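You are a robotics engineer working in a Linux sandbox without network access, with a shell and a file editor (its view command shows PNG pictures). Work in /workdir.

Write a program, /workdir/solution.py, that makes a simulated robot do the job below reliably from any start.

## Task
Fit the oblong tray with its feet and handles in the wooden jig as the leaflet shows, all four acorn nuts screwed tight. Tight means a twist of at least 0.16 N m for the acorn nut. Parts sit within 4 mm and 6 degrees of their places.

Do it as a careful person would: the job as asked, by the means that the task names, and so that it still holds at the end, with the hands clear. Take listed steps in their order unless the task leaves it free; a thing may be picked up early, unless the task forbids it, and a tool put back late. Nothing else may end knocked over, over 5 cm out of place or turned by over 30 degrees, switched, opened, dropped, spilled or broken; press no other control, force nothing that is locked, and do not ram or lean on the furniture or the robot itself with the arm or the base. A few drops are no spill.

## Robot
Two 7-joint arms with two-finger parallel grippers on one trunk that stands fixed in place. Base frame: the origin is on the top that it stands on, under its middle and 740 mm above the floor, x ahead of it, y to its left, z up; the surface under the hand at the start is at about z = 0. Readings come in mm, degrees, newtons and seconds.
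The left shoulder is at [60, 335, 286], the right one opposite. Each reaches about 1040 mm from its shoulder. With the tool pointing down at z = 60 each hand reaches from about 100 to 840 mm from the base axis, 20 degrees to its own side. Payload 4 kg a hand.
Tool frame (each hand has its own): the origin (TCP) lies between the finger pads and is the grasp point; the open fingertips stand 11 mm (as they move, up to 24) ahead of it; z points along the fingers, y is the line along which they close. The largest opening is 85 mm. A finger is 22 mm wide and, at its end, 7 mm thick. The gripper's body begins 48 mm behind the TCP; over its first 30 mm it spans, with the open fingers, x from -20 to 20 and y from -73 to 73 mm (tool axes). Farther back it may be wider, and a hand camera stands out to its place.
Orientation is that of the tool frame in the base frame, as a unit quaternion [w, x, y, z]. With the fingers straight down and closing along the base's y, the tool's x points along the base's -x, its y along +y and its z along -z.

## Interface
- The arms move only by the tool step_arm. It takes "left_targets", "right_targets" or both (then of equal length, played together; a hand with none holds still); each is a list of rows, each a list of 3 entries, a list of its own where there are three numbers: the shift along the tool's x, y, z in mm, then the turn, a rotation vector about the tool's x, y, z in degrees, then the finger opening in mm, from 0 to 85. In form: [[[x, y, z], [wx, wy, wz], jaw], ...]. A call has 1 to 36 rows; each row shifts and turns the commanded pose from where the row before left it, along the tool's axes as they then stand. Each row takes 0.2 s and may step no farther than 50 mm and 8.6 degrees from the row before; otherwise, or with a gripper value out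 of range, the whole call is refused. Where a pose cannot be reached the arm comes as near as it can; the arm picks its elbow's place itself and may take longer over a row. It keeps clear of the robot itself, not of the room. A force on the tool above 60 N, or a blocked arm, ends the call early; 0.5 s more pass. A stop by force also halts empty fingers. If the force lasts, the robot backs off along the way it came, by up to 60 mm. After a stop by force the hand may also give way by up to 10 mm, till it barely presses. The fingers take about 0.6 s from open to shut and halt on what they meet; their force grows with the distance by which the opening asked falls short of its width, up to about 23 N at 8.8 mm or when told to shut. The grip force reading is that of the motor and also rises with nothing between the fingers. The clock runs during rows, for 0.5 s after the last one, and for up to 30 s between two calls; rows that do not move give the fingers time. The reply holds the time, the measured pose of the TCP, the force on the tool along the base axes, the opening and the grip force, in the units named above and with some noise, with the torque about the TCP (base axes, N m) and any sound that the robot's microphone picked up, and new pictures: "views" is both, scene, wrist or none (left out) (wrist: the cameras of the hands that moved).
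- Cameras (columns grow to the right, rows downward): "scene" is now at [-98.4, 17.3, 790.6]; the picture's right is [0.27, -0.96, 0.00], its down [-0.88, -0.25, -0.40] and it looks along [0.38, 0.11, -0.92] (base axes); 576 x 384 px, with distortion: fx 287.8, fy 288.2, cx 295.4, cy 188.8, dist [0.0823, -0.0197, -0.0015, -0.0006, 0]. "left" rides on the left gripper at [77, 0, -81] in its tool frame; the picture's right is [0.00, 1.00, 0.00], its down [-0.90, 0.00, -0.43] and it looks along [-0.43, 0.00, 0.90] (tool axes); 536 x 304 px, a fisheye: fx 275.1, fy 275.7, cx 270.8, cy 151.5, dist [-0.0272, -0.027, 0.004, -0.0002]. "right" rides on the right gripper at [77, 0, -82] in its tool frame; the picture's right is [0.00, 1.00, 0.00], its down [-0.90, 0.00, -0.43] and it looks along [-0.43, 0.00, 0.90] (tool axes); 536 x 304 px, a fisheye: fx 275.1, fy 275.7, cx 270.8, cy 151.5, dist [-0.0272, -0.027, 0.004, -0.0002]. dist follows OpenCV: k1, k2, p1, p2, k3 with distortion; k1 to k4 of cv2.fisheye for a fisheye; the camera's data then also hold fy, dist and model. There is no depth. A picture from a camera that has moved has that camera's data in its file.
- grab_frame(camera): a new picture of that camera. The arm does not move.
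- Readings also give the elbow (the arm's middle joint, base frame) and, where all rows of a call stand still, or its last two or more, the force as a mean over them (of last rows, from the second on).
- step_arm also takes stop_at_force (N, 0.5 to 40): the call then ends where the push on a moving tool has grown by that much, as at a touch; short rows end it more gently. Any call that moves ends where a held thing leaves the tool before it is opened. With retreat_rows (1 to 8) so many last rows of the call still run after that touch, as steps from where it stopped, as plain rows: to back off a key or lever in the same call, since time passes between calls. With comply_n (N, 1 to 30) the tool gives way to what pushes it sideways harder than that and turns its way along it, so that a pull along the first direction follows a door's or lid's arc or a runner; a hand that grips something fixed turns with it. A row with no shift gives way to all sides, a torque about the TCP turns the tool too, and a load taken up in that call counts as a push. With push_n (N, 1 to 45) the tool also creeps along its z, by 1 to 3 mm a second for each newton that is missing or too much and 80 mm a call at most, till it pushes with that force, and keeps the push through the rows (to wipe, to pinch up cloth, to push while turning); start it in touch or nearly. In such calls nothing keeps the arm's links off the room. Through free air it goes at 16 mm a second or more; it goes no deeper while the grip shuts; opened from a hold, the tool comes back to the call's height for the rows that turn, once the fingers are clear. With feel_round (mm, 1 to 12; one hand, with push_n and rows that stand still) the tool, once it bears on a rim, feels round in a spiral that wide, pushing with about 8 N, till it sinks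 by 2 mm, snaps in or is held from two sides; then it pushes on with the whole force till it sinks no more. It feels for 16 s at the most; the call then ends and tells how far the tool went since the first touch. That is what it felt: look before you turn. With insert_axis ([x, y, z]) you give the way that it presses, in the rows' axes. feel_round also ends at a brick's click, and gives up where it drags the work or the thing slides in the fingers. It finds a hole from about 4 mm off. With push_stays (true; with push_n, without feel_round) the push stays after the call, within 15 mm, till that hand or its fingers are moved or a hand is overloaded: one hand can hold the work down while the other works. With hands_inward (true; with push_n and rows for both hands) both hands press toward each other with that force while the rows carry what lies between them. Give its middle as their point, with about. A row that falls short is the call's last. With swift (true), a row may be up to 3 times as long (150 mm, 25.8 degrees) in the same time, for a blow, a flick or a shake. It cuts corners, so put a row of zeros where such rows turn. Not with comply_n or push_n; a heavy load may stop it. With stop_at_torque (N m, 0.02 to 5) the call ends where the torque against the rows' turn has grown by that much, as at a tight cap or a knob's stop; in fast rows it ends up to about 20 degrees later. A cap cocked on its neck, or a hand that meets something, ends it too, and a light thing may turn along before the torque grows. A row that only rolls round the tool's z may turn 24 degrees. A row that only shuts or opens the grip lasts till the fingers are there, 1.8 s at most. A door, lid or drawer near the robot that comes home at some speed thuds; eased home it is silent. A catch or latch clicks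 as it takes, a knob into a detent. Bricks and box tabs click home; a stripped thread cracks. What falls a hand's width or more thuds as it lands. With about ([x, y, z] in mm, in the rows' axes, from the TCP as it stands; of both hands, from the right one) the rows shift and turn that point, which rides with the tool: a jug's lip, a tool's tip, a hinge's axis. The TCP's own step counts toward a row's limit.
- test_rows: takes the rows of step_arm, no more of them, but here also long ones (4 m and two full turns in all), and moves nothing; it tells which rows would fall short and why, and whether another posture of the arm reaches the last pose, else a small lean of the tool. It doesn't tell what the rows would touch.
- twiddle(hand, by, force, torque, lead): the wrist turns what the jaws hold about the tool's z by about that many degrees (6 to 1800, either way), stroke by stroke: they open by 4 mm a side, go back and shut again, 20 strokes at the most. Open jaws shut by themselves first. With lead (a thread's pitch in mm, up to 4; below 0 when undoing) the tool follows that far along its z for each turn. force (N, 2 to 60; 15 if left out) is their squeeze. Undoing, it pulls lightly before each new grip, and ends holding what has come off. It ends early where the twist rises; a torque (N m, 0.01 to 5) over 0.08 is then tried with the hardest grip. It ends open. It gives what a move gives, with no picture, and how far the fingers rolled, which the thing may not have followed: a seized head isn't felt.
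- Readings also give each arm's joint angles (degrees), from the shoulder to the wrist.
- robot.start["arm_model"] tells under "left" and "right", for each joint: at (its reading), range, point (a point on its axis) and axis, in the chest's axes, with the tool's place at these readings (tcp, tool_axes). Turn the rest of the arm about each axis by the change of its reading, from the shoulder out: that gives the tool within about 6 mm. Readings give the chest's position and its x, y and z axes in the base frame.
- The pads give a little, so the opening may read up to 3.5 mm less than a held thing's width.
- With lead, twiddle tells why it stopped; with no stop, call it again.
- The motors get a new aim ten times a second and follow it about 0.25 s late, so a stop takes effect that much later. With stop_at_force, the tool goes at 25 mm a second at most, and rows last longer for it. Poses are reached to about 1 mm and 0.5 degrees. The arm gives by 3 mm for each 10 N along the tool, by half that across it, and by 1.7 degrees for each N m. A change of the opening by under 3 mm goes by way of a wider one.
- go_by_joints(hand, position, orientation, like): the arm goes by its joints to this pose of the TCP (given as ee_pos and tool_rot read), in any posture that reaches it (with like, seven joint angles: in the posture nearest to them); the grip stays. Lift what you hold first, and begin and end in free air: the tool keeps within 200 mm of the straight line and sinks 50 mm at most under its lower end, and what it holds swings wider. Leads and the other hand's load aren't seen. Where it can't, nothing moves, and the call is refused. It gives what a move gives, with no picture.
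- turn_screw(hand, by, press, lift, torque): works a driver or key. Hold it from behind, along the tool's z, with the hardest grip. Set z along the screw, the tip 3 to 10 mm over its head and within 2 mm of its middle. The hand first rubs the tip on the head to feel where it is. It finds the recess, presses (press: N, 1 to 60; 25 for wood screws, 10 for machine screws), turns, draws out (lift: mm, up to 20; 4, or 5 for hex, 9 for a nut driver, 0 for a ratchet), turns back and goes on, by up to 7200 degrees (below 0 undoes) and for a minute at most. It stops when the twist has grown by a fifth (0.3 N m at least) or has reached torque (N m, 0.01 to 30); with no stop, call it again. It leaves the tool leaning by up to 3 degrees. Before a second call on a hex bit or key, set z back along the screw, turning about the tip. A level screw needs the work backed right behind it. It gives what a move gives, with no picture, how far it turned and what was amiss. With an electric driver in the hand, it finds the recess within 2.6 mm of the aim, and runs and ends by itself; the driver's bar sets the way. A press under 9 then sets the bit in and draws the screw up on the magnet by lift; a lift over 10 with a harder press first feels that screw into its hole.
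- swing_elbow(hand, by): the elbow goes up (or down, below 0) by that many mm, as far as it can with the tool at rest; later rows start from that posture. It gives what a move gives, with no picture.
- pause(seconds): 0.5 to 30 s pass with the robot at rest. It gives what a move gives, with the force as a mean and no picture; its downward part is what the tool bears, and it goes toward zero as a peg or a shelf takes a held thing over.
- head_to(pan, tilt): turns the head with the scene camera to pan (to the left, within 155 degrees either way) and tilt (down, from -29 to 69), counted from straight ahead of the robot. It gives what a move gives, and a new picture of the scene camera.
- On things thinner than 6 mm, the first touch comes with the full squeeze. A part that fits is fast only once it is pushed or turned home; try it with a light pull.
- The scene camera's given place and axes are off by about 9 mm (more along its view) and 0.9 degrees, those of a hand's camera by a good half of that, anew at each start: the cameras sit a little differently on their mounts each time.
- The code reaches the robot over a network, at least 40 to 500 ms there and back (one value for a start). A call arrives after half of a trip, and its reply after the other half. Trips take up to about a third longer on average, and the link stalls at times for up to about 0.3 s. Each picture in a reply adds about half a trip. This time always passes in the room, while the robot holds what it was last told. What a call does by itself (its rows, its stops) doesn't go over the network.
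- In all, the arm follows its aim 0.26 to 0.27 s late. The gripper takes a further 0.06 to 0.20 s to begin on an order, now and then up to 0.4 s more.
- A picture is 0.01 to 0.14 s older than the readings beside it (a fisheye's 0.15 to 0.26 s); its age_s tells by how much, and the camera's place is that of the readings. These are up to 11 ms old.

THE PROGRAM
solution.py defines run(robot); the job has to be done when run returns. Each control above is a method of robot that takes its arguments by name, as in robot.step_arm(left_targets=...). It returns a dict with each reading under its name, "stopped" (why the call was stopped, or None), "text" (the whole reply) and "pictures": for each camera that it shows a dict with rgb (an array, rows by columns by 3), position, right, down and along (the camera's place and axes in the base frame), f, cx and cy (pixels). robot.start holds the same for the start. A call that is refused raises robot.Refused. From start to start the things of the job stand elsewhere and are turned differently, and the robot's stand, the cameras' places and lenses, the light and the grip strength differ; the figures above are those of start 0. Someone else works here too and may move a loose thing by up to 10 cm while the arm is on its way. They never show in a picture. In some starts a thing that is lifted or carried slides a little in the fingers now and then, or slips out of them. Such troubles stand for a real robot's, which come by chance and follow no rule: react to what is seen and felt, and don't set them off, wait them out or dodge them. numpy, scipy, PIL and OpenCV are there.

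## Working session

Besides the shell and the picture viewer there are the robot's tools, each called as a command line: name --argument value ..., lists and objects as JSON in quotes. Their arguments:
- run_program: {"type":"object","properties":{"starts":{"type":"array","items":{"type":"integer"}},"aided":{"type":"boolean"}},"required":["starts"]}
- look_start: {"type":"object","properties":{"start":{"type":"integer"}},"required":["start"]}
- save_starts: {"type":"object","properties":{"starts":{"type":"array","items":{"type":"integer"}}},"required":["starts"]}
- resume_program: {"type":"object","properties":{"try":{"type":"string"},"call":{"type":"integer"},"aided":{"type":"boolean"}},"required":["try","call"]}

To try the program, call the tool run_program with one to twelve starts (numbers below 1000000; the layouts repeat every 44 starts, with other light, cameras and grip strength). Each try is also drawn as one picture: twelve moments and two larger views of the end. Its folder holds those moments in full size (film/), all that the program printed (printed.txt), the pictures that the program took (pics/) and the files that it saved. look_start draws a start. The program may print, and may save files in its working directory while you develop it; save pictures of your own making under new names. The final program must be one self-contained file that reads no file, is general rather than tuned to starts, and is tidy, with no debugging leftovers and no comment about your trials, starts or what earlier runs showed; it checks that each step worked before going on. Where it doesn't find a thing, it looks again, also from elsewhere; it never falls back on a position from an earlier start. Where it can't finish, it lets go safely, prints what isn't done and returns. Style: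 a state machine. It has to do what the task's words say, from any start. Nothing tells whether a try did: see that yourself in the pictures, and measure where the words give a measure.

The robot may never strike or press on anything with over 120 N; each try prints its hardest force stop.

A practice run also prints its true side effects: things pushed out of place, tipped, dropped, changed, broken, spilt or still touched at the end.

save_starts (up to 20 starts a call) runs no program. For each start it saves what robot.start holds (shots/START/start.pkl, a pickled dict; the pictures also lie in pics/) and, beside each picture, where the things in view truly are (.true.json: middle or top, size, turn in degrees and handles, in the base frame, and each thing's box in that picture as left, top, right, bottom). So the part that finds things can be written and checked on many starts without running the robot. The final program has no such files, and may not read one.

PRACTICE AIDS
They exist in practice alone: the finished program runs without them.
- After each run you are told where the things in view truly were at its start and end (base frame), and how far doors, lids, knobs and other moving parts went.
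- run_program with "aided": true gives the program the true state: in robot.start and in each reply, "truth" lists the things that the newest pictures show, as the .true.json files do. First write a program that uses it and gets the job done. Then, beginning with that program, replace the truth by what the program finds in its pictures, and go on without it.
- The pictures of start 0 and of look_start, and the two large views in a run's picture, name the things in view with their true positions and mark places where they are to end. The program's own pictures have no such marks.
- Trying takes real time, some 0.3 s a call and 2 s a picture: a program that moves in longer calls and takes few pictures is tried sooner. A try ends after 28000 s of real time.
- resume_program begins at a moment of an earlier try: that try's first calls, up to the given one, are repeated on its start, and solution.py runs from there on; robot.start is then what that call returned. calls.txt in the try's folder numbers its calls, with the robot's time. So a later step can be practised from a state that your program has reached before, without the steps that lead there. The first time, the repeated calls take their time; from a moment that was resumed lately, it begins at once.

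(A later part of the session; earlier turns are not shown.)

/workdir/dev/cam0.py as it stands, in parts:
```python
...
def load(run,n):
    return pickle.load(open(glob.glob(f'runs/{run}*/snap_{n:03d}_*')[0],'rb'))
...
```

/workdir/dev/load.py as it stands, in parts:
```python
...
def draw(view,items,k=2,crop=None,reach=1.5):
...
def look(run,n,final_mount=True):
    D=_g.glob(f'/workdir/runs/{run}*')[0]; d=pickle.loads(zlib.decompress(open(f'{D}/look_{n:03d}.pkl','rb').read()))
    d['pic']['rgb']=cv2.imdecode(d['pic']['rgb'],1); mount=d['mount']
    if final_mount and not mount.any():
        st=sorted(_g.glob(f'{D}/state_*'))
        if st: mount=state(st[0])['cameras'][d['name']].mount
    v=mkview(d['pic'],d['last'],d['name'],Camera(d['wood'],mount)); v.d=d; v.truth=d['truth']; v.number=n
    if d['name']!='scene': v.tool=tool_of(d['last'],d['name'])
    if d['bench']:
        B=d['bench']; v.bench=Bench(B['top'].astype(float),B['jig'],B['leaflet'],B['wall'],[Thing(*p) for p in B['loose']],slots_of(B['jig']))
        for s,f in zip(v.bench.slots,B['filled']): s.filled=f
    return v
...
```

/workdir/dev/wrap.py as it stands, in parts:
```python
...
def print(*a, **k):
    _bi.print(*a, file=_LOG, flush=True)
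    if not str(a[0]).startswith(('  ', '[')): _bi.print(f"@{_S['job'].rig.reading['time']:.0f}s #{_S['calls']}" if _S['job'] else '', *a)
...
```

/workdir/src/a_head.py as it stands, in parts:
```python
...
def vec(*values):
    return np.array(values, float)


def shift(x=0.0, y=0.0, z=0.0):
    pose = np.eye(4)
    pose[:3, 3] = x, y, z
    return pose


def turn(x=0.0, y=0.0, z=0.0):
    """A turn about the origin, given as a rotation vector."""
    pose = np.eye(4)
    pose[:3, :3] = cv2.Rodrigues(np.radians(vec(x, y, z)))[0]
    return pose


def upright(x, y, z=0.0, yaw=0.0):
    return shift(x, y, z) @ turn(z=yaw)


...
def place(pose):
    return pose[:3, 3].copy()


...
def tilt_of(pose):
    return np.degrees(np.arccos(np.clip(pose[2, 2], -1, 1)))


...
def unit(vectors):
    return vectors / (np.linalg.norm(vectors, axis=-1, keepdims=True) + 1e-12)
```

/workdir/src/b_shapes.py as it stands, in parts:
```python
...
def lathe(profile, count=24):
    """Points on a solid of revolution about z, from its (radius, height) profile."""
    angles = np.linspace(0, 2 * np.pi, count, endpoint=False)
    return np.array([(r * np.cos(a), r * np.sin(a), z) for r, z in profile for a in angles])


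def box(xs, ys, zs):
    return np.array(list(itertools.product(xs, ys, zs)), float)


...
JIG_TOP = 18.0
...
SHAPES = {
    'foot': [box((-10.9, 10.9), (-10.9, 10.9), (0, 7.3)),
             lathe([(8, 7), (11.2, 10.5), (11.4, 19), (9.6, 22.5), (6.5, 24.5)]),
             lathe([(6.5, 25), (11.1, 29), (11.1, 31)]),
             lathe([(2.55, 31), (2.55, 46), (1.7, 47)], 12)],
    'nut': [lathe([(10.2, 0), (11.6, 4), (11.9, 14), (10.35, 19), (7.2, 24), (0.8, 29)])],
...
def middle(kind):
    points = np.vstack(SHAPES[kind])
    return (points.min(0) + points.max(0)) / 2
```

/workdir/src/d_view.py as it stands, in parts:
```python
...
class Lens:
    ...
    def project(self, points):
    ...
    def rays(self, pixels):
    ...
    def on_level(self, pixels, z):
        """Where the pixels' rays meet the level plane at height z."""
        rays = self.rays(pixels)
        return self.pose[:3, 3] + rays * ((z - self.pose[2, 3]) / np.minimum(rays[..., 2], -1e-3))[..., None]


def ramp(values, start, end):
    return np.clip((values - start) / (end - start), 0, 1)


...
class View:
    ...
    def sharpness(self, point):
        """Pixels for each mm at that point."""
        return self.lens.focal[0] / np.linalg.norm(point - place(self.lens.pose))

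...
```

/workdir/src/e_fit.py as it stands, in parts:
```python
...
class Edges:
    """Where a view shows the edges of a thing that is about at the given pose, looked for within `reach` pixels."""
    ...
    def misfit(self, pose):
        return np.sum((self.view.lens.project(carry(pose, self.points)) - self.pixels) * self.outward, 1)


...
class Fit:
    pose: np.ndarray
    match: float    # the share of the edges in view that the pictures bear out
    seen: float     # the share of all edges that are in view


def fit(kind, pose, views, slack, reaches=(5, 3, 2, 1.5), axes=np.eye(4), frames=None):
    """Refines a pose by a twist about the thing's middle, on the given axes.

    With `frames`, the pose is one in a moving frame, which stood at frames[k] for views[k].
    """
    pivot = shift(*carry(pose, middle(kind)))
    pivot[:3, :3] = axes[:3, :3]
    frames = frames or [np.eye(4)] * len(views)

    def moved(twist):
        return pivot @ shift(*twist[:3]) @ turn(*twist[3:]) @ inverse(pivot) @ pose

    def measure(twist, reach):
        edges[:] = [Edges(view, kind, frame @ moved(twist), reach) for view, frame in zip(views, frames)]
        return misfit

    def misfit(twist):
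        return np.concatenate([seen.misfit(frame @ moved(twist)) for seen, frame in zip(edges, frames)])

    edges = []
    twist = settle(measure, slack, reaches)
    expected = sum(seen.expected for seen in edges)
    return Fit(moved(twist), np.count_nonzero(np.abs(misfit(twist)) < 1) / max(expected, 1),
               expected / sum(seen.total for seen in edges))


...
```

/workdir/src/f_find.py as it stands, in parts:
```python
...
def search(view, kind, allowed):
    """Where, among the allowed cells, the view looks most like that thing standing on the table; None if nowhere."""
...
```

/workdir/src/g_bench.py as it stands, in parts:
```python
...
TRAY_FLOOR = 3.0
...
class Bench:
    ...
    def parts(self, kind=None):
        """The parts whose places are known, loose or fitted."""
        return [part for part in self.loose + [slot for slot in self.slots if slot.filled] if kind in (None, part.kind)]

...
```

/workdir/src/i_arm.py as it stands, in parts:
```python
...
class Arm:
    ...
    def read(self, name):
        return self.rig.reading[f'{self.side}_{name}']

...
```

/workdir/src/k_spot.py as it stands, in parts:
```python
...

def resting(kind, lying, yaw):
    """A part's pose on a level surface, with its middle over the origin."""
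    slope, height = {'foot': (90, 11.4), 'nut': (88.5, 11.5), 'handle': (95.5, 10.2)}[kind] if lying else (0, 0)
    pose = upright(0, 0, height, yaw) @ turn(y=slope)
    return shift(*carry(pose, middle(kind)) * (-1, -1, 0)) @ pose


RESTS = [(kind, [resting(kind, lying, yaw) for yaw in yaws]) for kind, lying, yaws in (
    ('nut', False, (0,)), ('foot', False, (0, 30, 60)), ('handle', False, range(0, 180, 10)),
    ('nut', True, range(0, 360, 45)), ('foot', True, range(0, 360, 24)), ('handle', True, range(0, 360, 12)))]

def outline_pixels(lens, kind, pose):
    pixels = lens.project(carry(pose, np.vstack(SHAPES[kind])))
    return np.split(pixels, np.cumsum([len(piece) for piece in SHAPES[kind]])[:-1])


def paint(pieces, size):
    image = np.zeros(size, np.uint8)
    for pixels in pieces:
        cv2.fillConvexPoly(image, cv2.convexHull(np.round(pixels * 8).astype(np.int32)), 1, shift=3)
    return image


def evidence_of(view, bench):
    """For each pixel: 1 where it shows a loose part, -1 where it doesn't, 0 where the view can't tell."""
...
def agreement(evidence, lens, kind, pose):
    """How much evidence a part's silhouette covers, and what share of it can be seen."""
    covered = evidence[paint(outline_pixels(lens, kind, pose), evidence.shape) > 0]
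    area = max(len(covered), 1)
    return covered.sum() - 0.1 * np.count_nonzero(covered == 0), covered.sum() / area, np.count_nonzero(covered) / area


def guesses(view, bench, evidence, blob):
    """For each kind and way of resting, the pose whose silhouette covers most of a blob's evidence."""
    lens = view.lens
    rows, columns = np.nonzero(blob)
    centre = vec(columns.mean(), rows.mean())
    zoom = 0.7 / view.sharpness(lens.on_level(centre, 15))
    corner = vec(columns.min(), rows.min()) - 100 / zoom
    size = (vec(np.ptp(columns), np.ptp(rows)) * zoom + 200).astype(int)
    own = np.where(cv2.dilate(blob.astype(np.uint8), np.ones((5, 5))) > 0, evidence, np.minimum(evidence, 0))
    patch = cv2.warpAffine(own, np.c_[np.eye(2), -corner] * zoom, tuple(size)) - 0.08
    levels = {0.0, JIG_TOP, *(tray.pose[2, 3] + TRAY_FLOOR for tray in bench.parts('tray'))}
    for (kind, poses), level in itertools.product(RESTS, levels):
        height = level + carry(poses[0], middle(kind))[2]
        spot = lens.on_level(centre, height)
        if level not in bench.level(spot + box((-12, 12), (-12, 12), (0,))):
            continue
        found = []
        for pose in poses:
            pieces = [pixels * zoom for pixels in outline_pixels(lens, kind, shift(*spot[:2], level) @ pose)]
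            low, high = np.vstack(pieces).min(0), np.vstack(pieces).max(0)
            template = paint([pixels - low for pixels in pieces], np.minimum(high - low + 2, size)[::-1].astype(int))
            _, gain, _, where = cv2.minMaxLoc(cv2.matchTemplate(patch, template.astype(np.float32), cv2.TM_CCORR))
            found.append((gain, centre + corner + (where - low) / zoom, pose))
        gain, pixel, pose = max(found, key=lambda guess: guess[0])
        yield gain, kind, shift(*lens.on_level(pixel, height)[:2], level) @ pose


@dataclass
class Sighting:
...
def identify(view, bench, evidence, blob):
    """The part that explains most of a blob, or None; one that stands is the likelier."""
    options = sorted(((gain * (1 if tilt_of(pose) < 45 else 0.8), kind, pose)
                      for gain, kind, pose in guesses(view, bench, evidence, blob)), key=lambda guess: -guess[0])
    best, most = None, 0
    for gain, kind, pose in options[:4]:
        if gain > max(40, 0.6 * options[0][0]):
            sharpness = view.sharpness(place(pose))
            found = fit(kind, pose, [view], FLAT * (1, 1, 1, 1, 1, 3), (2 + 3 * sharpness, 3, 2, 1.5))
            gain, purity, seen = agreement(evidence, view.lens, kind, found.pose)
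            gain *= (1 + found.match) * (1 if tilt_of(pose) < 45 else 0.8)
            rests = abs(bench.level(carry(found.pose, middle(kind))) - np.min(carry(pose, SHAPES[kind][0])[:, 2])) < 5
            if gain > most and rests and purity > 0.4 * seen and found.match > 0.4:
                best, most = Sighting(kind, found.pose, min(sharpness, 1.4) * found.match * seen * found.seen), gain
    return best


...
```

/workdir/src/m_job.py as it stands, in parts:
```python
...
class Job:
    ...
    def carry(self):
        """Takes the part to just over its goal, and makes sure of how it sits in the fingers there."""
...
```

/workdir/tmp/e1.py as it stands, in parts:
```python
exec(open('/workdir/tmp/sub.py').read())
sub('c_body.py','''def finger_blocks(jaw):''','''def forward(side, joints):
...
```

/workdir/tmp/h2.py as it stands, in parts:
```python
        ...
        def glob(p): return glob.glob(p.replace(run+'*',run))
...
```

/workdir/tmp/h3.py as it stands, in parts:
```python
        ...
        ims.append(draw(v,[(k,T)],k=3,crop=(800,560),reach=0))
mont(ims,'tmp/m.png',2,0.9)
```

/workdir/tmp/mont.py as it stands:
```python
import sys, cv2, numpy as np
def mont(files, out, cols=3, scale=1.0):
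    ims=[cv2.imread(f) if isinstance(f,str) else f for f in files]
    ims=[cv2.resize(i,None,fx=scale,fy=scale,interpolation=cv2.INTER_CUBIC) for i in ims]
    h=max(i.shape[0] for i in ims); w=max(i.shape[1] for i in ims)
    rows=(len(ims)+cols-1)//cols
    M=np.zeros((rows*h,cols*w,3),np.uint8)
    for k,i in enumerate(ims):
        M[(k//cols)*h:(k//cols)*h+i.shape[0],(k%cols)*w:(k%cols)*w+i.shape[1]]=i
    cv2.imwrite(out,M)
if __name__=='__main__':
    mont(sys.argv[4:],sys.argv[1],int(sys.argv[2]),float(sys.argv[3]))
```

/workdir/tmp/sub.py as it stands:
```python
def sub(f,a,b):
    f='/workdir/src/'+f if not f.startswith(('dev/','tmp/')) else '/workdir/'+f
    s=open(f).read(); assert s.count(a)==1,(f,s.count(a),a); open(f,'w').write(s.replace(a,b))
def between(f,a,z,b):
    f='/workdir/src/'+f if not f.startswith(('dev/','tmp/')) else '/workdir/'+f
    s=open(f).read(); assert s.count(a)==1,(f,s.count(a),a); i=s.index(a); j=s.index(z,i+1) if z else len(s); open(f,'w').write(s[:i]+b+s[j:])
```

```bash
cd /workdir; cat > tmp/drops.py <<'E'
exec(open('dev/load.py').read())
import re,ast
def drops(run='029'):
    out=[]
    for D in sorted(_g.glob(f'/workdir/runs/{run}_start*')):
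        for l in open(D+'/log.txt'):
            m=re.match(r"DROP (\w+) (\[.*?\]) from \[.*?\] (\{.*\})",l)
            if m: out.append((D.split('/')[-1],m[1],eval(m[2]),ast.literal_eval(m[3])))
    return out
E
sed -i "s|D=_g.glob(f'/workdir/runs/{run}\*')\[0\]|D=sorted(_g.glob(f'/workdir/runs/{run}*'),key=len)[0]|" dev/load.py
cat > tmp/v1.py <<'E'
exec(open('tmp/drops.py').read())
ims=[]
for run,kind,ns,t in drops():
    if t['tilt']==0: continue
    for n in ns:
        v=look(run,n); c=v.lens.project(vec(*t['centre'])); im=(255*(v.picture['rgb'][...,::-1]/255.)**0.8).astype(np.uint8)
        im=cv2.getRectSubPix(im,(130,110),(float(round(c[0])),float(round(c[1])))); cv2.putText(im,f"{run[9:]} {n} t{t['tilt']}",(2,10),0,0.35,(0,255,0)); ims.append(im)
print(len(ims)); mont(ims,'tmp/m.png',12,1.0)
E
python3 tmp/v1.py
```

```text
96
```

View /workdir/tmp/m.png

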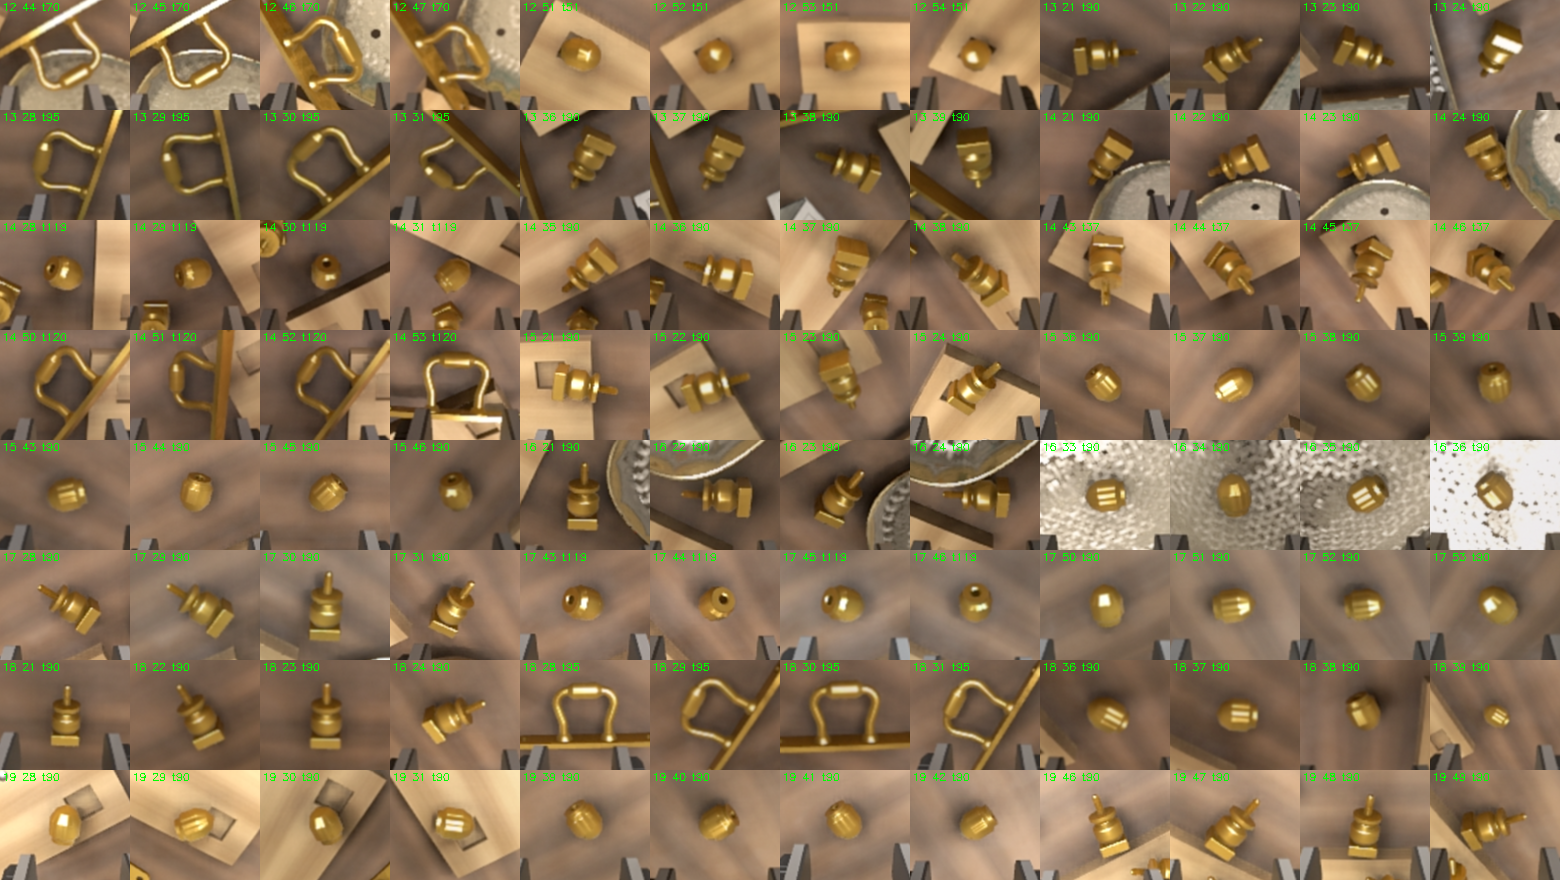

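```bash
cd /workdir; python3 - <<'E'
exec(open('/workdir/tmp/sub.py').read())
between('k_spot.py',"def resting(kind","def outline_pixels",'''RESTS = {'foot': ((0, 0), (90, 11.4)), 'nut': ((0, 0), (89, 11.6), (119, 19.2)), 'handle': ((0, 0), (95.5, 10.2))}


def resting(kind, slope, height, yaw):
    """A part's pose on a level surface, with its middle over the origin."""
    pose = upright(0, 0, height, yaw) @ turn(y=slope)
    return shift(*carry(pose, middle(kind)) * (-1, -1, 0)) @ pose


def yaws_of(kind, slope):
    """Turns about the upright that are close enough together for a fit to start from."""
    if slope:
        return range(0, 360, {'foot': 24, 'nut': 45, 'handle': 12}[kind])
    return {'foot': (0, 30, 60), 'nut': (0,), 'handle': range(0, 180, 10)}[kind]


''')
between('k_spot.py',"def guesses(view","@dataclass",'''class Blob:
    """A patch of a view's evidence, at a scale at which silhouettes are quickly tried on it."""

    def __init__(self, view, evidence, mask):
        rows, columns = np.nonzero(mask)
        self.lens, self.centre = view.lens, vec(columns.mean(), rows.mean())
        self.zoom = 0.7 / view.sharpness(self.lens.on_level(self.centre, 15))
        self.corner = vec(columns.min(), rows.min()) - 100 / self.zoom
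        self.size = (vec(np.ptp(columns), np.ptp(rows)) * self.zoom + 200).astype(int)
        own = np.where(cv2.dilate(mask.astype(np.uint8), np.ones((5, 5))) > 0, evidence, np.minimum(evidence, 0))
        self.patch = cv2.warpAffine(own, np.c_[np.eye(2), -self.corner] * self.zoom, tuple(self.size)) - 0.08

    def cover(self, kind, pose):
        """How much of the evidence a silhouette covers where it fits best, and the pixel of the part's middle there."""
        pieces = [pixels * self.zoom for pixels in outline_pixels(self.lens, kind, pose)]
        low, high = np.vstack(pieces).min(0), np.vstack(pieces).max(0)
        template = paint([pixels - low for pixels in pieces], np.minimum(high - low + 2, self.size)[::-1].astype(int))
        _, gain, _, where = cv2.minMaxLoc(cv2.matchTemplate(self.patch, template.astype(np.float32), cv2.TM_CCORR))
        return gain, self.lens.project(carry(pose, middle(kind))) + self.corner + (where - low) / self.zoom


def guesses(blob, bench):
    """For each kind, standing and lying, the pose on a level surface whose silhouette covers most of a blob."""
    levels = {0.0, JIG_TOP, *(tray.pose[2, 3] + TRAY_FLOOR for tray in bench.parts('tray'))}
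    for (kind, rests), level in itertools.product(RESTS.items(), levels):
        for rest in rests[:2]:
            poses = [resting(kind, *rest, yaw) for yaw in yaws_of(kind, rest[0])]
            height = level + carry(poses[0], middle(kind))[2]
            spot = blob.lens.on_level(blob.centre, height)
            if level in bench.level(spot + box((-12, 12), (-12, 12), (0,))):
                gain, pixel, pose = max(((*blob.cover(kind, shift(*spot[:2], level) @ pose), pose) for pose in poses),
                                        key=lambda guess: guess[0])
                yield gain, kind, shift(*blob.lens.on_level(pixel, height)[:2], level) @ pose


''')
sub('k_spot.py',"in guesses(view, bench, evidence, blob))","in guesses(Blob(view, evidence, blob), bench))")
sub('e_fit.py','''    seen: float     # the share of all edges that are in view
''','''    seen: float     # the share of all edges that are in view
    snug: float     # like the match, but each edge counts for more the nearer it is
''')
sub('e_fit.py','''    return Fit(moved(twist), np.count_nonzero(np.abs(misfit(twist)) < 1) / max(expected, 1),
               expected / sum(seen.total for seen in edges))''','''    errors = np.abs(misfit(twist))
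    return Fit(moved(twist), np.count_nonzero(errors < 1) / max(expected, 1), expected / sum(seen.total for seen in edges),
               np.sum(1 / (1 + (errors / 0.5) ** 2)) / max(expected, 1))''')
E
cat > tmp/ex.py <<'E'
SLOPES = {'foot': (0, 35, 62, 90, 120), 'nut': (0, 45, 89, 119), 'handle': (0, 40, 70, 95.5, 120)}

def blob_near(view, evidence, point):
    """The largest blob of evidence round a point's pixel, or None."""
    _, labels, statistics, centres = cv2.connectedComponentsWithStats(cv2.morphologyEx((evidence > 0).astype(np.uint8), cv2.MORPH_CLOSE, np.ones((3, 3))))
    scale = view.sharpness(point)
    areas = statistics[:, 4] / scale ** 2 * ramp(np.linalg.norm(centres - view.lens.project(point), axis=1) / scale, 60, 15)
    areas[0] = 0
    return Blob(view, evidence, labels == areas.argmax()) if areas.max() > 80 else None

def crossing(blobs, pixels, near):
    """The point that comes nearest to the rays through a pixel of each blob's view."""
    normals = [np.eye(3) - np.outer(ray, ray) for ray in (blob.lens.rays(pixel) for blob, pixel in zip(blobs, pixels))]
    return np.linalg.solve(sum(normals) + 1e-3 * np.eye(3), sum(normal @ place(blob.lens.pose) for normal, blob in zip(normals, blobs)) + 1e-3 * near)

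def examine(views, bench, point, verbose=False):
    evidences = [evidence_of(view, bench) for view in views]
    for view, evidence in zip(views, evidences):
        for part in bench.loose:
            if part.kind != 'tray': evidence *= 1 - cv2.dilate(paint(outline_pixels(view.lens, part.kind, part.pose), evidence.shape), np.ones((5, 5)))
    blobs = [blob for blob in map(blob_near, views, evidences, [point] * len(views)) if blob]
    if len(blobs) < 2: return []
    centre = crossing(blobs, [blob.centre for blob in blobs], point)
    options = []
    for kind, slopes in SLOPES.items():
        for slope in slopes:
            for yaw in yaws_of(kind, slope):
                pose = turn(z=yaw) @ turn(y=slope) @ shift(*-middle(kind))
                gains, pixels = zip(*[blob.cover(kind, shift(*centre) @ pose) for blob in blobs])
                options.append((sum(gains), kind, shift(*crossing(blobs, pixels, point)) @ pose))
    options.sort(key=lambda o: -o[0]); out = []
    for gain, kind, pose in options[:12]:
        if gain < 0.85 * options[0][0]: break
        f = fit(kind, pose, views, (5, 5, 5, 15, 15, 15), (5, 3, 2, 1.5, 1.5))
        A = np.array([agreement(e, v.lens, kind, f.pose) for e, v in zip(evidences, views)])
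        g = np.sum(A[:, 0] / vec(*[v.sharpness(centre) ** 2 for v in views]))
        out.append((g * (f.snug + 0.3), kind, f, g, A[:, 1].mean(), A[:, 2].mean(), gain / options[0][0]))
    return sorted(out, key=lambda o: -o[0])
E
cat > tmp/v2.py <<'E'
exec(open('tmp/drops.py').read()); exec(open('tmp/ex.py').read())
import sys
N=int(sys.argv[1]); rng=np.random.default_rng(1); ims=[]
for run,kind,ns,t in drops():
    V=[look(run,n) for n in ns][:N]; b=V[0].bench; c=vec(*t['centre']); b.loose=[p for p in b.loose if np.linalg.norm(carry(p.pose,middle(p.kind))-c)>20 or p.kind=='tray']
    t0=time.time(); R=examine(V,b,c+rng.normal(0,6,3))
    if not R: print(run,ns[0],kind,t['tilt'],'NONE'); continue
    s,k,f,g,pu,se,rel=R[0]; ax=f.pose[:3,2]
    riv=[r for r in R if r[1]!=k or r[2].pose[:3,2]@ax<0.85]
    print(f"{run[9:]} {ns[0]} {kind:6} t{t['tilt']:3} -> {k:6} t{tilt_of(f.pose):3.0f} err {(carry(f.pose,middle(k))-c).round(1)} m{f.match:.2f} snug{f.snug:.2f} s{f.seen:.2f} pur{pu:.2f} se{se:.2f} rel{rel:.2f} n{len(R)} rival {riv[0][0]/s if riv else 0:.2f} {time.time()-t0:.1f}s", '  <<<<<' if k!=kind or abs(tilt_of(f.pose)-t['tilt'])>12 else '')
E
python3 tmp/v2.py 2; echo; python3 tmp/v2.py 4 | grep "nut\|<<<"
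```

```text
12 21 foot   t  0 -> foot   t  0 err [ 0.6 -0.7 -0.4] m0.87 snug0.72 s1.00 pur0.70 se0.99 rel1.00 n4 rival 0.59 0.5s 
12 28 foot   t  0 -> foot   t  0 err [ 0.6 -0.5 -0.8] m0.96 snug0.79 s1.00 pur0.82 se1.00 rel0.87 n3 rival 0.00 0.6s 
12 37 nut    t  0 -> nut    t  2 err [ 0.7 -0.5  0.6] m0.94 snug0.72 s1.00 pur0.31 se0.94 rel1.00 n3 rival 0.66 0.6s 
029_start12 44 handle 70 NONE
12 51 nut    t 51 -> nut    t 47 err [0.1 0.3 0.1] m0.75 snug0.53 s1.00 pur0.58 se0.95 rel0.85 n3 rival 0.78 0.6s 
13 21 foot   t 90 -> foot   t 87 err [ 1.   1.6 -0. ] m0.88 snug0.68 s1.00 pur0.79 se1.00 rel0.85 n7 rival 0.62 0.8s 
13 28 handle t 95 -> handle t 98 err [1.6 1.1 1.6] m0.72 snug0.49 s1.00 pur0.73 se1.00 rel1.00 n1 rival 0.00 0.8s 
13 36 foot   t 90 -> foot   t 93 err [ 1.   0.1 -1. ] m0.84 snug0.63 s1.00 pur0.82 se1.00 rel1.00 n5 rival 0.83 0.5s 
13 44 nut    t  0 -> nut    t  6 err [1.4 1.  1.2] m1.00 snug0.74 s1.00 pur0.73 se1.00 rel0.97 n3 rival 0.97 0.6s 
14 21 foot   t 90 -> foot   t 93 err [-0.8 -0.1 -1.6] m0.87 snug0.65 s1.00 pur0.80 se1.00 rel0.93 n7 rival 0.65 0.6s 
14 28 nut    t119 -> nut    t122 err [-0.2  1.8 -1.4] m0.91 snug0.66 s1.00 pur0.76 se1.00 rel0.86 n11 rival 0.99 0.7s 
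14 35 foot   t 90 -> foot   t 92 err [-1.3 -0.1 -1.4] m0.83 snug0.60 s1.00 pur0.63 se0.96 rel1.00 n4 rival 0.55 0.5s 
14 43 foot   t 37 -> foot   t 38 err [-0.9  0.2 -0.8] m0.76 snug0.56 s1.00 pur0.64 se0.99 rel0.92 n2 rival 0.00 0.6s 
14 50 handle t120 -> handle t123 err [ 0.4  1.2 -2.3] m0.74 snug0.58 s1.00 pur0.65 se0.98 rel1.00 n1 rival 0.00 0.8s 
15 21 foot   t 90 -> foot   t 90 err [ 1.5 -1.5 -1.1] m0.74 snug0.48 s1.00 pur0.60 se0.93 rel1.00 n10 rival 0.59 0.8s 
15 28 foot   t  0 -> foot   t  0 err [ 1.3 -0.4 -0.3] m0.98 snug0.78 s1.00 pur0.70 se1.00 rel0.95 n12 rival 0.66 0.9s 
15 36 nut    t 90 -> nut    t 96 err [ 1.7 -0.8 -0.7] m0.78 snug0.55 s1.00 pur0.72 se1.00 rel0.90 n12 rival 0.98 0.9s 
15 43 nut    t 90 -> nut    t 72 err [4.3 4.3 0.9] m0.83 snug0.61 s1.00 pur0.71 se1.00 rel0.88 n12 rival 0.97 0.8s   <<<<<
15 50 handle t  0 -> handle t  0 err [ 1.2 -1.7 -1.3] m0.90 snug0.65 s1.00 pur0.76 se0.99 rel1.00 n1 rival 0.00 0.8s 
16 21 foot   t 90 -> foot   t 86 err [ 0.2 -1.  -0.7] m0.87 snug0.60 s1.00 pur0.74 se1.00 rel1.00 n12 rival 0.50 0.8s 
16 33 nut    t 90 -> nut    t 77 err [-0.3 -2.2 -0.3] m0.76 snug0.55 s1.00 pur0.37 se0.91 rel0.94 n4 rival 0.91 0.7s   <<<<<
16 41 handle t  0 -> handle t  1 err [ 1.1 -0.8 -2. ] m0.81 snug0.61 s0.99 pur0.77 se0.99 rel1.00 n1 rival 0.00 0.7s 
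16 48 nut    t  0 -> nut    t  5 err [ 0.5 -0.9  0.8] m0.89 snug0.61 s1.00 pur0.33 se0.93 rel0.93 n5 rival 0.70 0.6s 
17 21 foot   t  0 -> foot   t  0 err [ 0.7  1.2 -1.1] m0.91 snug0.66 s1.00 pur0.61 se0.98 rel1.00 n6 rival 0.66 0.6s 
17 28 foot   t 90 -> foot   t 87 err [-1.   1.2 -0.9] m0.90 snug0.70 s1.00 pur0.76 se1.00 rel1.00 n12 rival 0.51 0.7s 
17 35 handle t  0 -> handle t  1 err [ 0.3  0.7 -1.4] m0.85 snug0.64 s0.99 pur0.84 se1.00 rel1.00 n1 rival 0.00 0.7s 
17 43 nut    t119 -> nut    t 58 err [-5.3 -2.2  2.8] m0.90 snug0.63 s1.00 pur0.76 se1.00 rel1.00 n6 rival 0.95 0.7s   <<<<<
17 50 nut    t 90 -> nut    t 84 err [-0.9  1.3 -1.5] m0.88 snug0.63 s1.00 pur0.75 se1.00 rel0.90 n12 rival 0.83 0.7s 
18 21 foot   t 90 -> foot   t 87 err [-1.   1.3 -1.1] m0.79 snug0.62 s1.00 pur0.81 se1.00 rel1.00 n8 rival 0.73 0.6s 
18 28 handle t 95 -> handle t 91 err [ 0.9  0.8 -1.8] m0.75 snug0.56 s0.96 pur0.72 se0.96 rel1.00 n2 rival 0.59 0.8s 
18 36 nut    t 90 -> nut    t 65 err [-0.2 -1.3  0.5] m0.76 snug0.57 s1.00 pur0.78 se1.00 rel1.00 n12 rival 0.98 0.8s   <<<<<
18 43 handle t  0 -> handle t  0 err [ 0.3  1.2 -2.1] m0.75 snug0.57 s1.00 pur0.44 se0.98 rel1.00 n2 rival 0.00 0.8s 
19 21 foot   t  0 -> foot   t  0 err [-0.8  0.9 -0.9] m0.89 snug0.71 s1.00 pur0.73 se1.00 rel0.95 n4 rival 0.64 0.7s 
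19 28 nut    t 90 -> nut    t 81 err [-1.7  1.3 -1.1] m0.86 snug0.66 s1.00 pur0.58 se0.95 rel0.93 n11 rival 0.86 0.8s 
19 39 nut    t 90 -> nut    t 99 err [ 0.3  1.  -1.8] m0.86 snug0.60 s1.00 pur0.74 se1.00 rel0.91 n12 rival 0.91 0.7s 
19 46 foot   t 90 -> foot   t 88 err [-1.   1.1 -1.3] m0.89 snug0.68 s1.00 pur0.71 se1.00 rel1.00 n4 rival 0.59 0.5s 
19 53 nut    t  0 -> nut    t  3 err [-0.6  0.1  0.3] m0.94 snug0.72 s1.00 pur0.25 se0.93 rel0.95 n3 rival 0.69 0.5s 

12 37 nut    t  0 -> nut    t  4 err [ 0.6 -0.5  0.6] m0.94 snug0.72 s1.00 pur0.32 se0.94 rel0.97 n3 rival 0.56 0.9s 
12 51 nut    t 51 -> nut    t 51 err [ 0.5  0.5 -1.1] m0.77 snug0.52 s1.00 pur0.54 se0.94 rel1.00 n1 rival 0.00 1.2s 
13 44 nut    t  0 -> nut    t  6 err [ 0.7  0.5 -0.1] m0.92 snug0.67 s1.00 pur0.76 se1.00 rel0.87 n4 rival 0.74 1.1s 
14 28 nut    t119 -> nut    t122 err [ 0.3  1.7 -2.2] m0.87 snug0.60 s1.00 pur0.77 se1.00 rel0.93 n12 rival 0.91 1.6s 
15 36 nut    t 90 -> nut    t 97 err [ 1.9 -0.8 -0.8] m0.84 snug0.59 s1.00 pur0.74 se1.00 rel0.90 n12 rival 0.93 1.4s 
15 43 nut    t 90 -> nut    t 71 err [4.4 4.  0.7] m0.80 snug0.57 s1.00 pur0.75 se1.00 rel1.00 n12 rival 0.98 1.4s   <<<<<
16 33 nut    t 90 -> nut    t 28 err [0.4 2.  4.4] m0.55 snug0.37 s1.00 pur0.24 se0.84 rel1.00 n6 rival 0.85 1.5s   <<<<<
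16 48 nut    t  0 -> nut    t  4 err [ 0.5 -1.   0.7] m0.92 snug0.62 s1.00 pur0.37 se0.95 rel0.94 n3 rival 0.68 1.2s 
17 43 nut    t119 -> nut    t123 err [ 1.3  1.3 -1.9] m0.92 snug0.60 s1.00 pur0.74 se1.00 rel0.87 n6 rival 0.98 1.3s 
17 50 nut    t 90 -> nut    t 87 err [-0.6  1.  -1.9] m0.78 snug0.51 s1.00 pur0.75 se1.00 rel0.93 n12 rival 0.88 1.4s 
18 36 nut    t 90 -> nut    t 87 err [ 0.1  0.1 -1.1] m0.73 snug0.53 s1.00 pur0.72 se1.00 rel0.93 n12 rival 0.96 1.5s 
19 28 nut    t 90 -> nut    t 81 err [-1.8  1.3 -1. ] m0.87 snug0.63 s1.00 pur0.51 se0.93 rel0.93 n9 rival 0.86 1.2s 
19 39 nut    t 90 -> nut    t100 err [ 0.3  0.9 -1.9] m0.87 snug0.60 s1.00 pur0.74 se1.00 rel0.91 n12 rival 0.91 1.5s 
19 53 nut    t  0 -> nut    t  3 err [-0.6  0.2  0.3] m0.94 snug0.70 s1.00 pur0.21 se0.91 rel1.00 n2 rival 0.58 1.4s 
```

```bash
cd /workdir; cat > tmp/v3.py <<'E'
exec(open('tmp/drops.py').read()); exec(open('tmp/ex.py').read())
ims=[]
for run,kind,ns,t in drops():
    if kind!='nut' or t['tilt']==0: continue
    if (run[9:],ns[0]) not in (('15',43),('17',50),('18',36),('19',39),('17',43),('16',33)): continue
    V=[look(run,n) for n in ns]; b=V[0].bench; c=vec(*t['centre']); b.loose=[p for p in b.loose if np.linalg.norm(carry(p.pose,middle(p.kind))-c)>20 or p.kind=='tray']
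    f=examine(V,b,c)[0][2]
    for v in V: ims.append(draw(v,[('nut',f.pose)],5,(260,240)))
mont(ims,'tmp/m.png',8,0.75)
E
python3 tmp/v3.py
```

```text
(no output)
```

View /workdir/tmp/m.png

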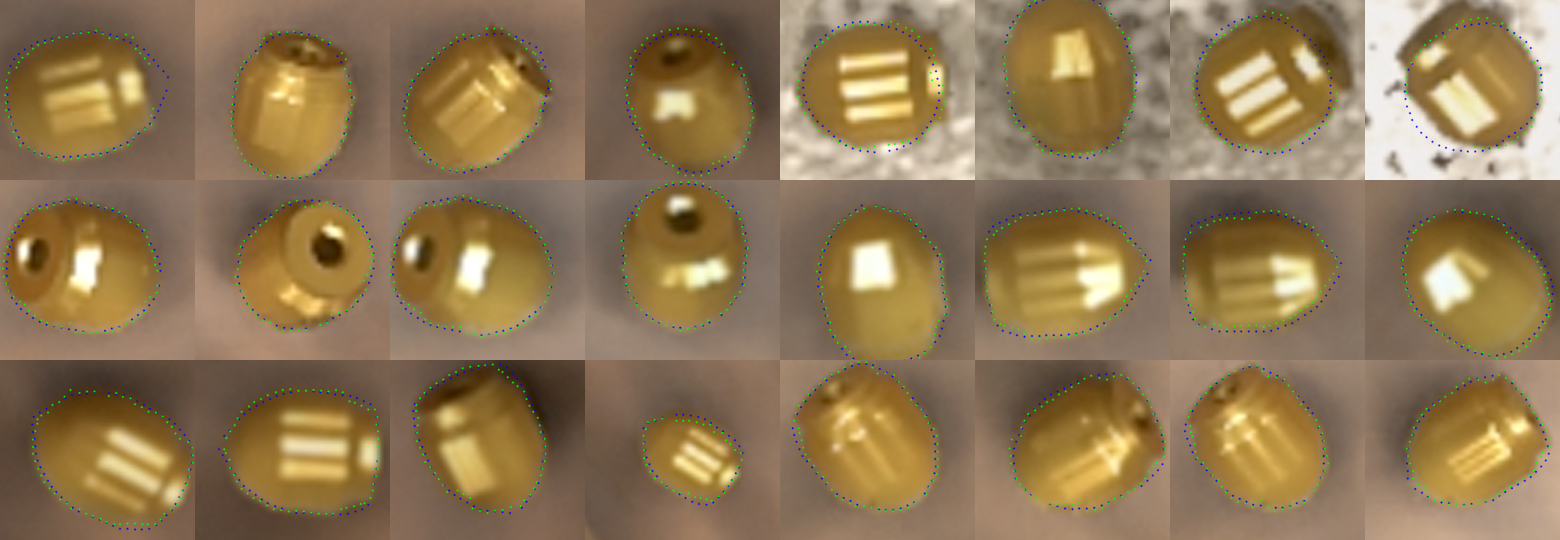

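```bash
cd /workdir; cat > tmp/v4.py <<'E'
exec(open('tmp/drops.py').read()); exec(open('tmp/ex.py').read())
def setp(P): SHAPES['nut']=[lathe(P)]; middle.cache_clear()
P=np.array([(8,0),(8.6,2.5),(11.5,7),(11.7,12),(11.5,17),(9.5,21.5),(6.8,25.5),(4,28),(1.5,29)],float); setp(P)
S=[]
for run,kind,ns,t in drops():
    if kind!='nut' or t['tilt']==0 or t['tilt']==51: continue
    V=[look(run,n) for n in ns]; b=V[0].bench; c=vec(*t['centre']); b.loose=[p for p in b.loose if np.linalg.norm(carry(p.pose,middle(p.kind))-c)>20 or p.kind=='tray']
    R=examine(V,b,c); f=R[0][2]; print(run,ns[0],t['tilt'],round(tilt_of(f.pose)),(carry(f.pose,middle('nut'))-c).round(1),round(f.snug,2))
    if abs(tilt_of(f.pose)-t['tilt'])<12: S.append([V,f.pose])
for it in range(4):
    Z=[];D=[]
    for s in S:
        s[1]=fit('nut',s[1],s[0],(5,5,5,15,15,15),(3,2,1.5)).pose
        for v in s[0]:
            e=Edges(v,'nut',s[1],2.5); Z+=list(e.points[:,2]); D+=list(-e.misfit(s[1])/v.sharpness(place(s[1])))
    Z=np.array(Z);D=np.array(D); d=np.array([np.median(D[np.abs(Z-z)<1.3]) for z in P[:,1]]); print(P[:,0].round(1),d.round(2))
    P[:,0]+=d*vec(1.3,1,1,1,1,1.1,1.3,1.5,0); setp(P)
print(P.round(1).tolist())
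ims=[draw(v,[('nut',s[1])],5,(260,240)) for s in S[:6] for v in s[0]]; mont(ims,'tmp/m.png',8,0.75)
E
python3 tmp/v4.py
```

```text
029_start14 28 119 111 [-0.7  0.5 -1. ] 0.57
029_start15 36 90 90 [ 0.6 -0.3 -0.8] 0.64
029_start15 43 90 90 [ 0.7 -0.2 -0.7] 0.56
029_start16 33 90 44 [0.8 1.5 2.2] 0.49
029_start17 43 119 113 [-0.2  0.5 -0.3] 0.64
029_start17 50 90 96 [ 0.7  0.7 -2. ] 0.53
029_start18 36 90 91 [-0.4  1.1 -1.1] 0.59
029_start19 28 90 90 [-0.5  0.4 -1.1] 0.61
029_start19 39 90 94 [-1.1  0.6 -1.5] 0.64
[ 8.   8.6 11.5 11.7 11.5  9.5  6.8  4.   1.5] [ 0.08 -0.13  0.19  0.07  0.32  0.41  0.22 -0.37 -0.42]
[ 8.1  8.5 11.7 11.8 11.8 10.   7.1  3.4  1.5] [ 0.07 -0.22  0.01 -0.04  0.    0.12  0.05 -0.18 -0.25]
[ 8.2  8.3 11.7 11.7 11.8 10.1  7.2  3.2  1.5] [ 0.05 -0.27  0.01 -0.01  0.    0.03  0.   -0.12 -0.18]
[ 8.3  8.  11.7 11.7 11.8 10.1  7.2  3.   1.5] [ 0.03 -0.31  0.   -0.04  0.   -0.01  0.   -0.12 -0.2 ]
[[8.3, 0.0], [7.7, 2.5], [11.7, 7.0], [11.7, 12.0], [11.8, 17.0], [10.1, 21.5], [7.2, 25.5], [2.8, 28.0], [1.5, 29.0]]
```

View /workdir/tmp/m.png

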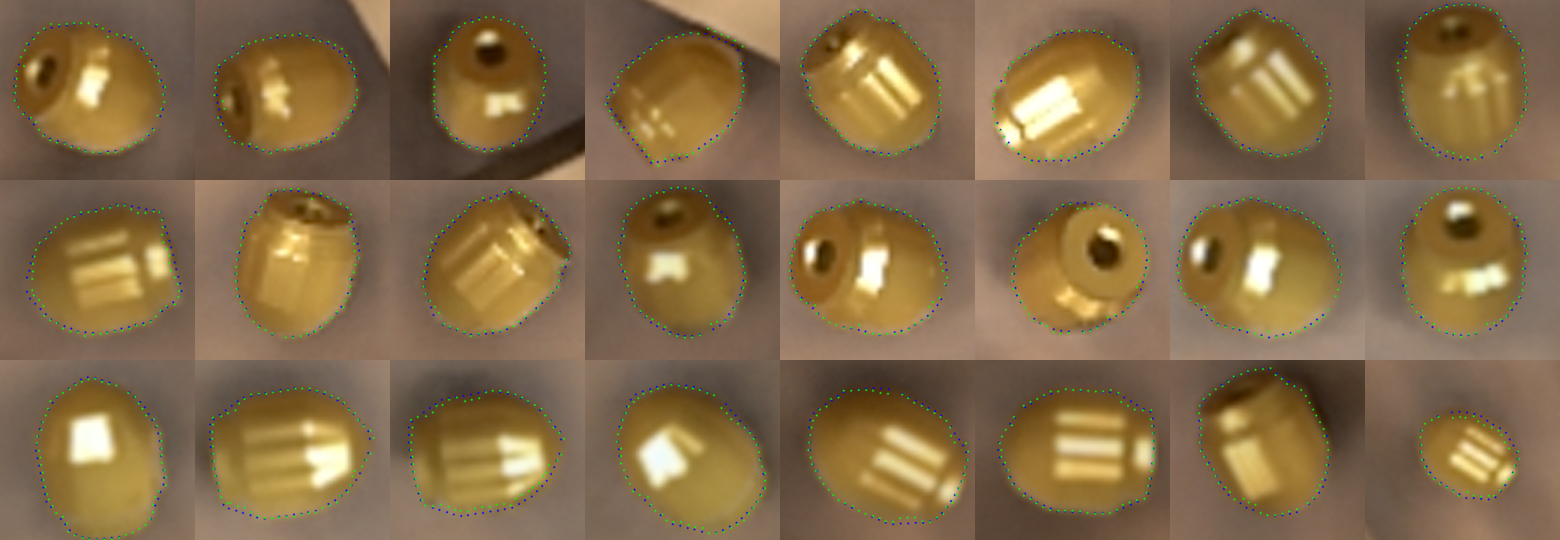

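```bash
cd /workdir; cat > tmp/v5.py <<'E'
exec(open('dev/load.py').read())
import re
old=SHAPES['nut']
new1=[lathe([(8.2,0),(11.7,7),(11.8,17),(10.1,21.5),(7.1,25.5),(1.5,29)])]
new2=[lathe([(8.2,2.8),(11.7,7),(11.8,17),(10.1,21.5),(7.1,25.5),(1.5,29)]),lathe([(8.2,0),(8.2,3)])]
new3=[lathe([(8.2,2.5),(11.7,6.2),(11.8,16),(10.1,20.7),(7.1,24.8),(1.5,29)]),lathe([(8.2,0),(8.2,3)])]
E={k:[] for k in ('old','new1','new2','new3')}
for D in sorted(_g.glob('runs/027_start*')):
    for l in open(D+'/log.txt'):
        m=re.search(r"fit grasp L(\d+) nut \((\S+) (\S+) ",l)
        if not m: continue
        for dn in (0,-1):
            v=look(D[5:],int(m[1])+dn); p=upright(float(m[2]),float(m[3]))
            t=min((t for t in v.truth if 'nut' in t['name']),key=lambda t:np.linalg.norm(t['centre'][:2]-p[:2,3]))
            if t['tilt']>3 or t['foot_top_z'][0]>2: continue
            away=unit((place(p)-place(v.lens.pose))*(1,1,0))
            for k in E:
                SHAPES['nut']=globals()[k]; f=fit('nut',p,[v],(3,3,0,0,0,0),(7,4,3,2,1.5)); e=place(f.pose)-t['centre']
                E[k].append((dn,e@away,e@np.cross(away,(0,0,1)),f.match,f.snug))
for k,e in E.items():
    e=np.array(e)
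    for dn in (0,-1): x=e[e[:,0]==dn,1:]; print(k,'grasp' if dn==0 else 'hover',len(x),x.mean(0).round(2),x.std(0).round(2))
E
python3 tmp/v5.py
```

```text
old grasp 53 [ 1.01 -0.07  0.85  0.6 ] [0.81 0.53 0.12 0.09]
old hover 53 [0.57 0.03 0.92 0.66] [0.77 0.57 0.07 0.06]
new1 grasp 53 [-0.97 -0.05  0.87  0.61] [0.73 0.55 0.12 0.09]
new1 hover 53 [-0.84  0.04  0.9   0.63] [0.7  0.58 0.08 0.07]
new2 grasp 53 [-0.99 -0.05  0.86  0.59] [0.74 0.56 0.12 0.09]
new2 hover 53 [-0.86  0.03  0.9   0.63] [0.71 0.58 0.08 0.07]
new3 grasp 53 [-0.51 -0.07  0.71  0.47] [0.74 0.53 0.13 0.09]
new3 hover 53 [-0.44  0.03  0.88  0.61] [0.7  0.59 0.07 0.07]
```

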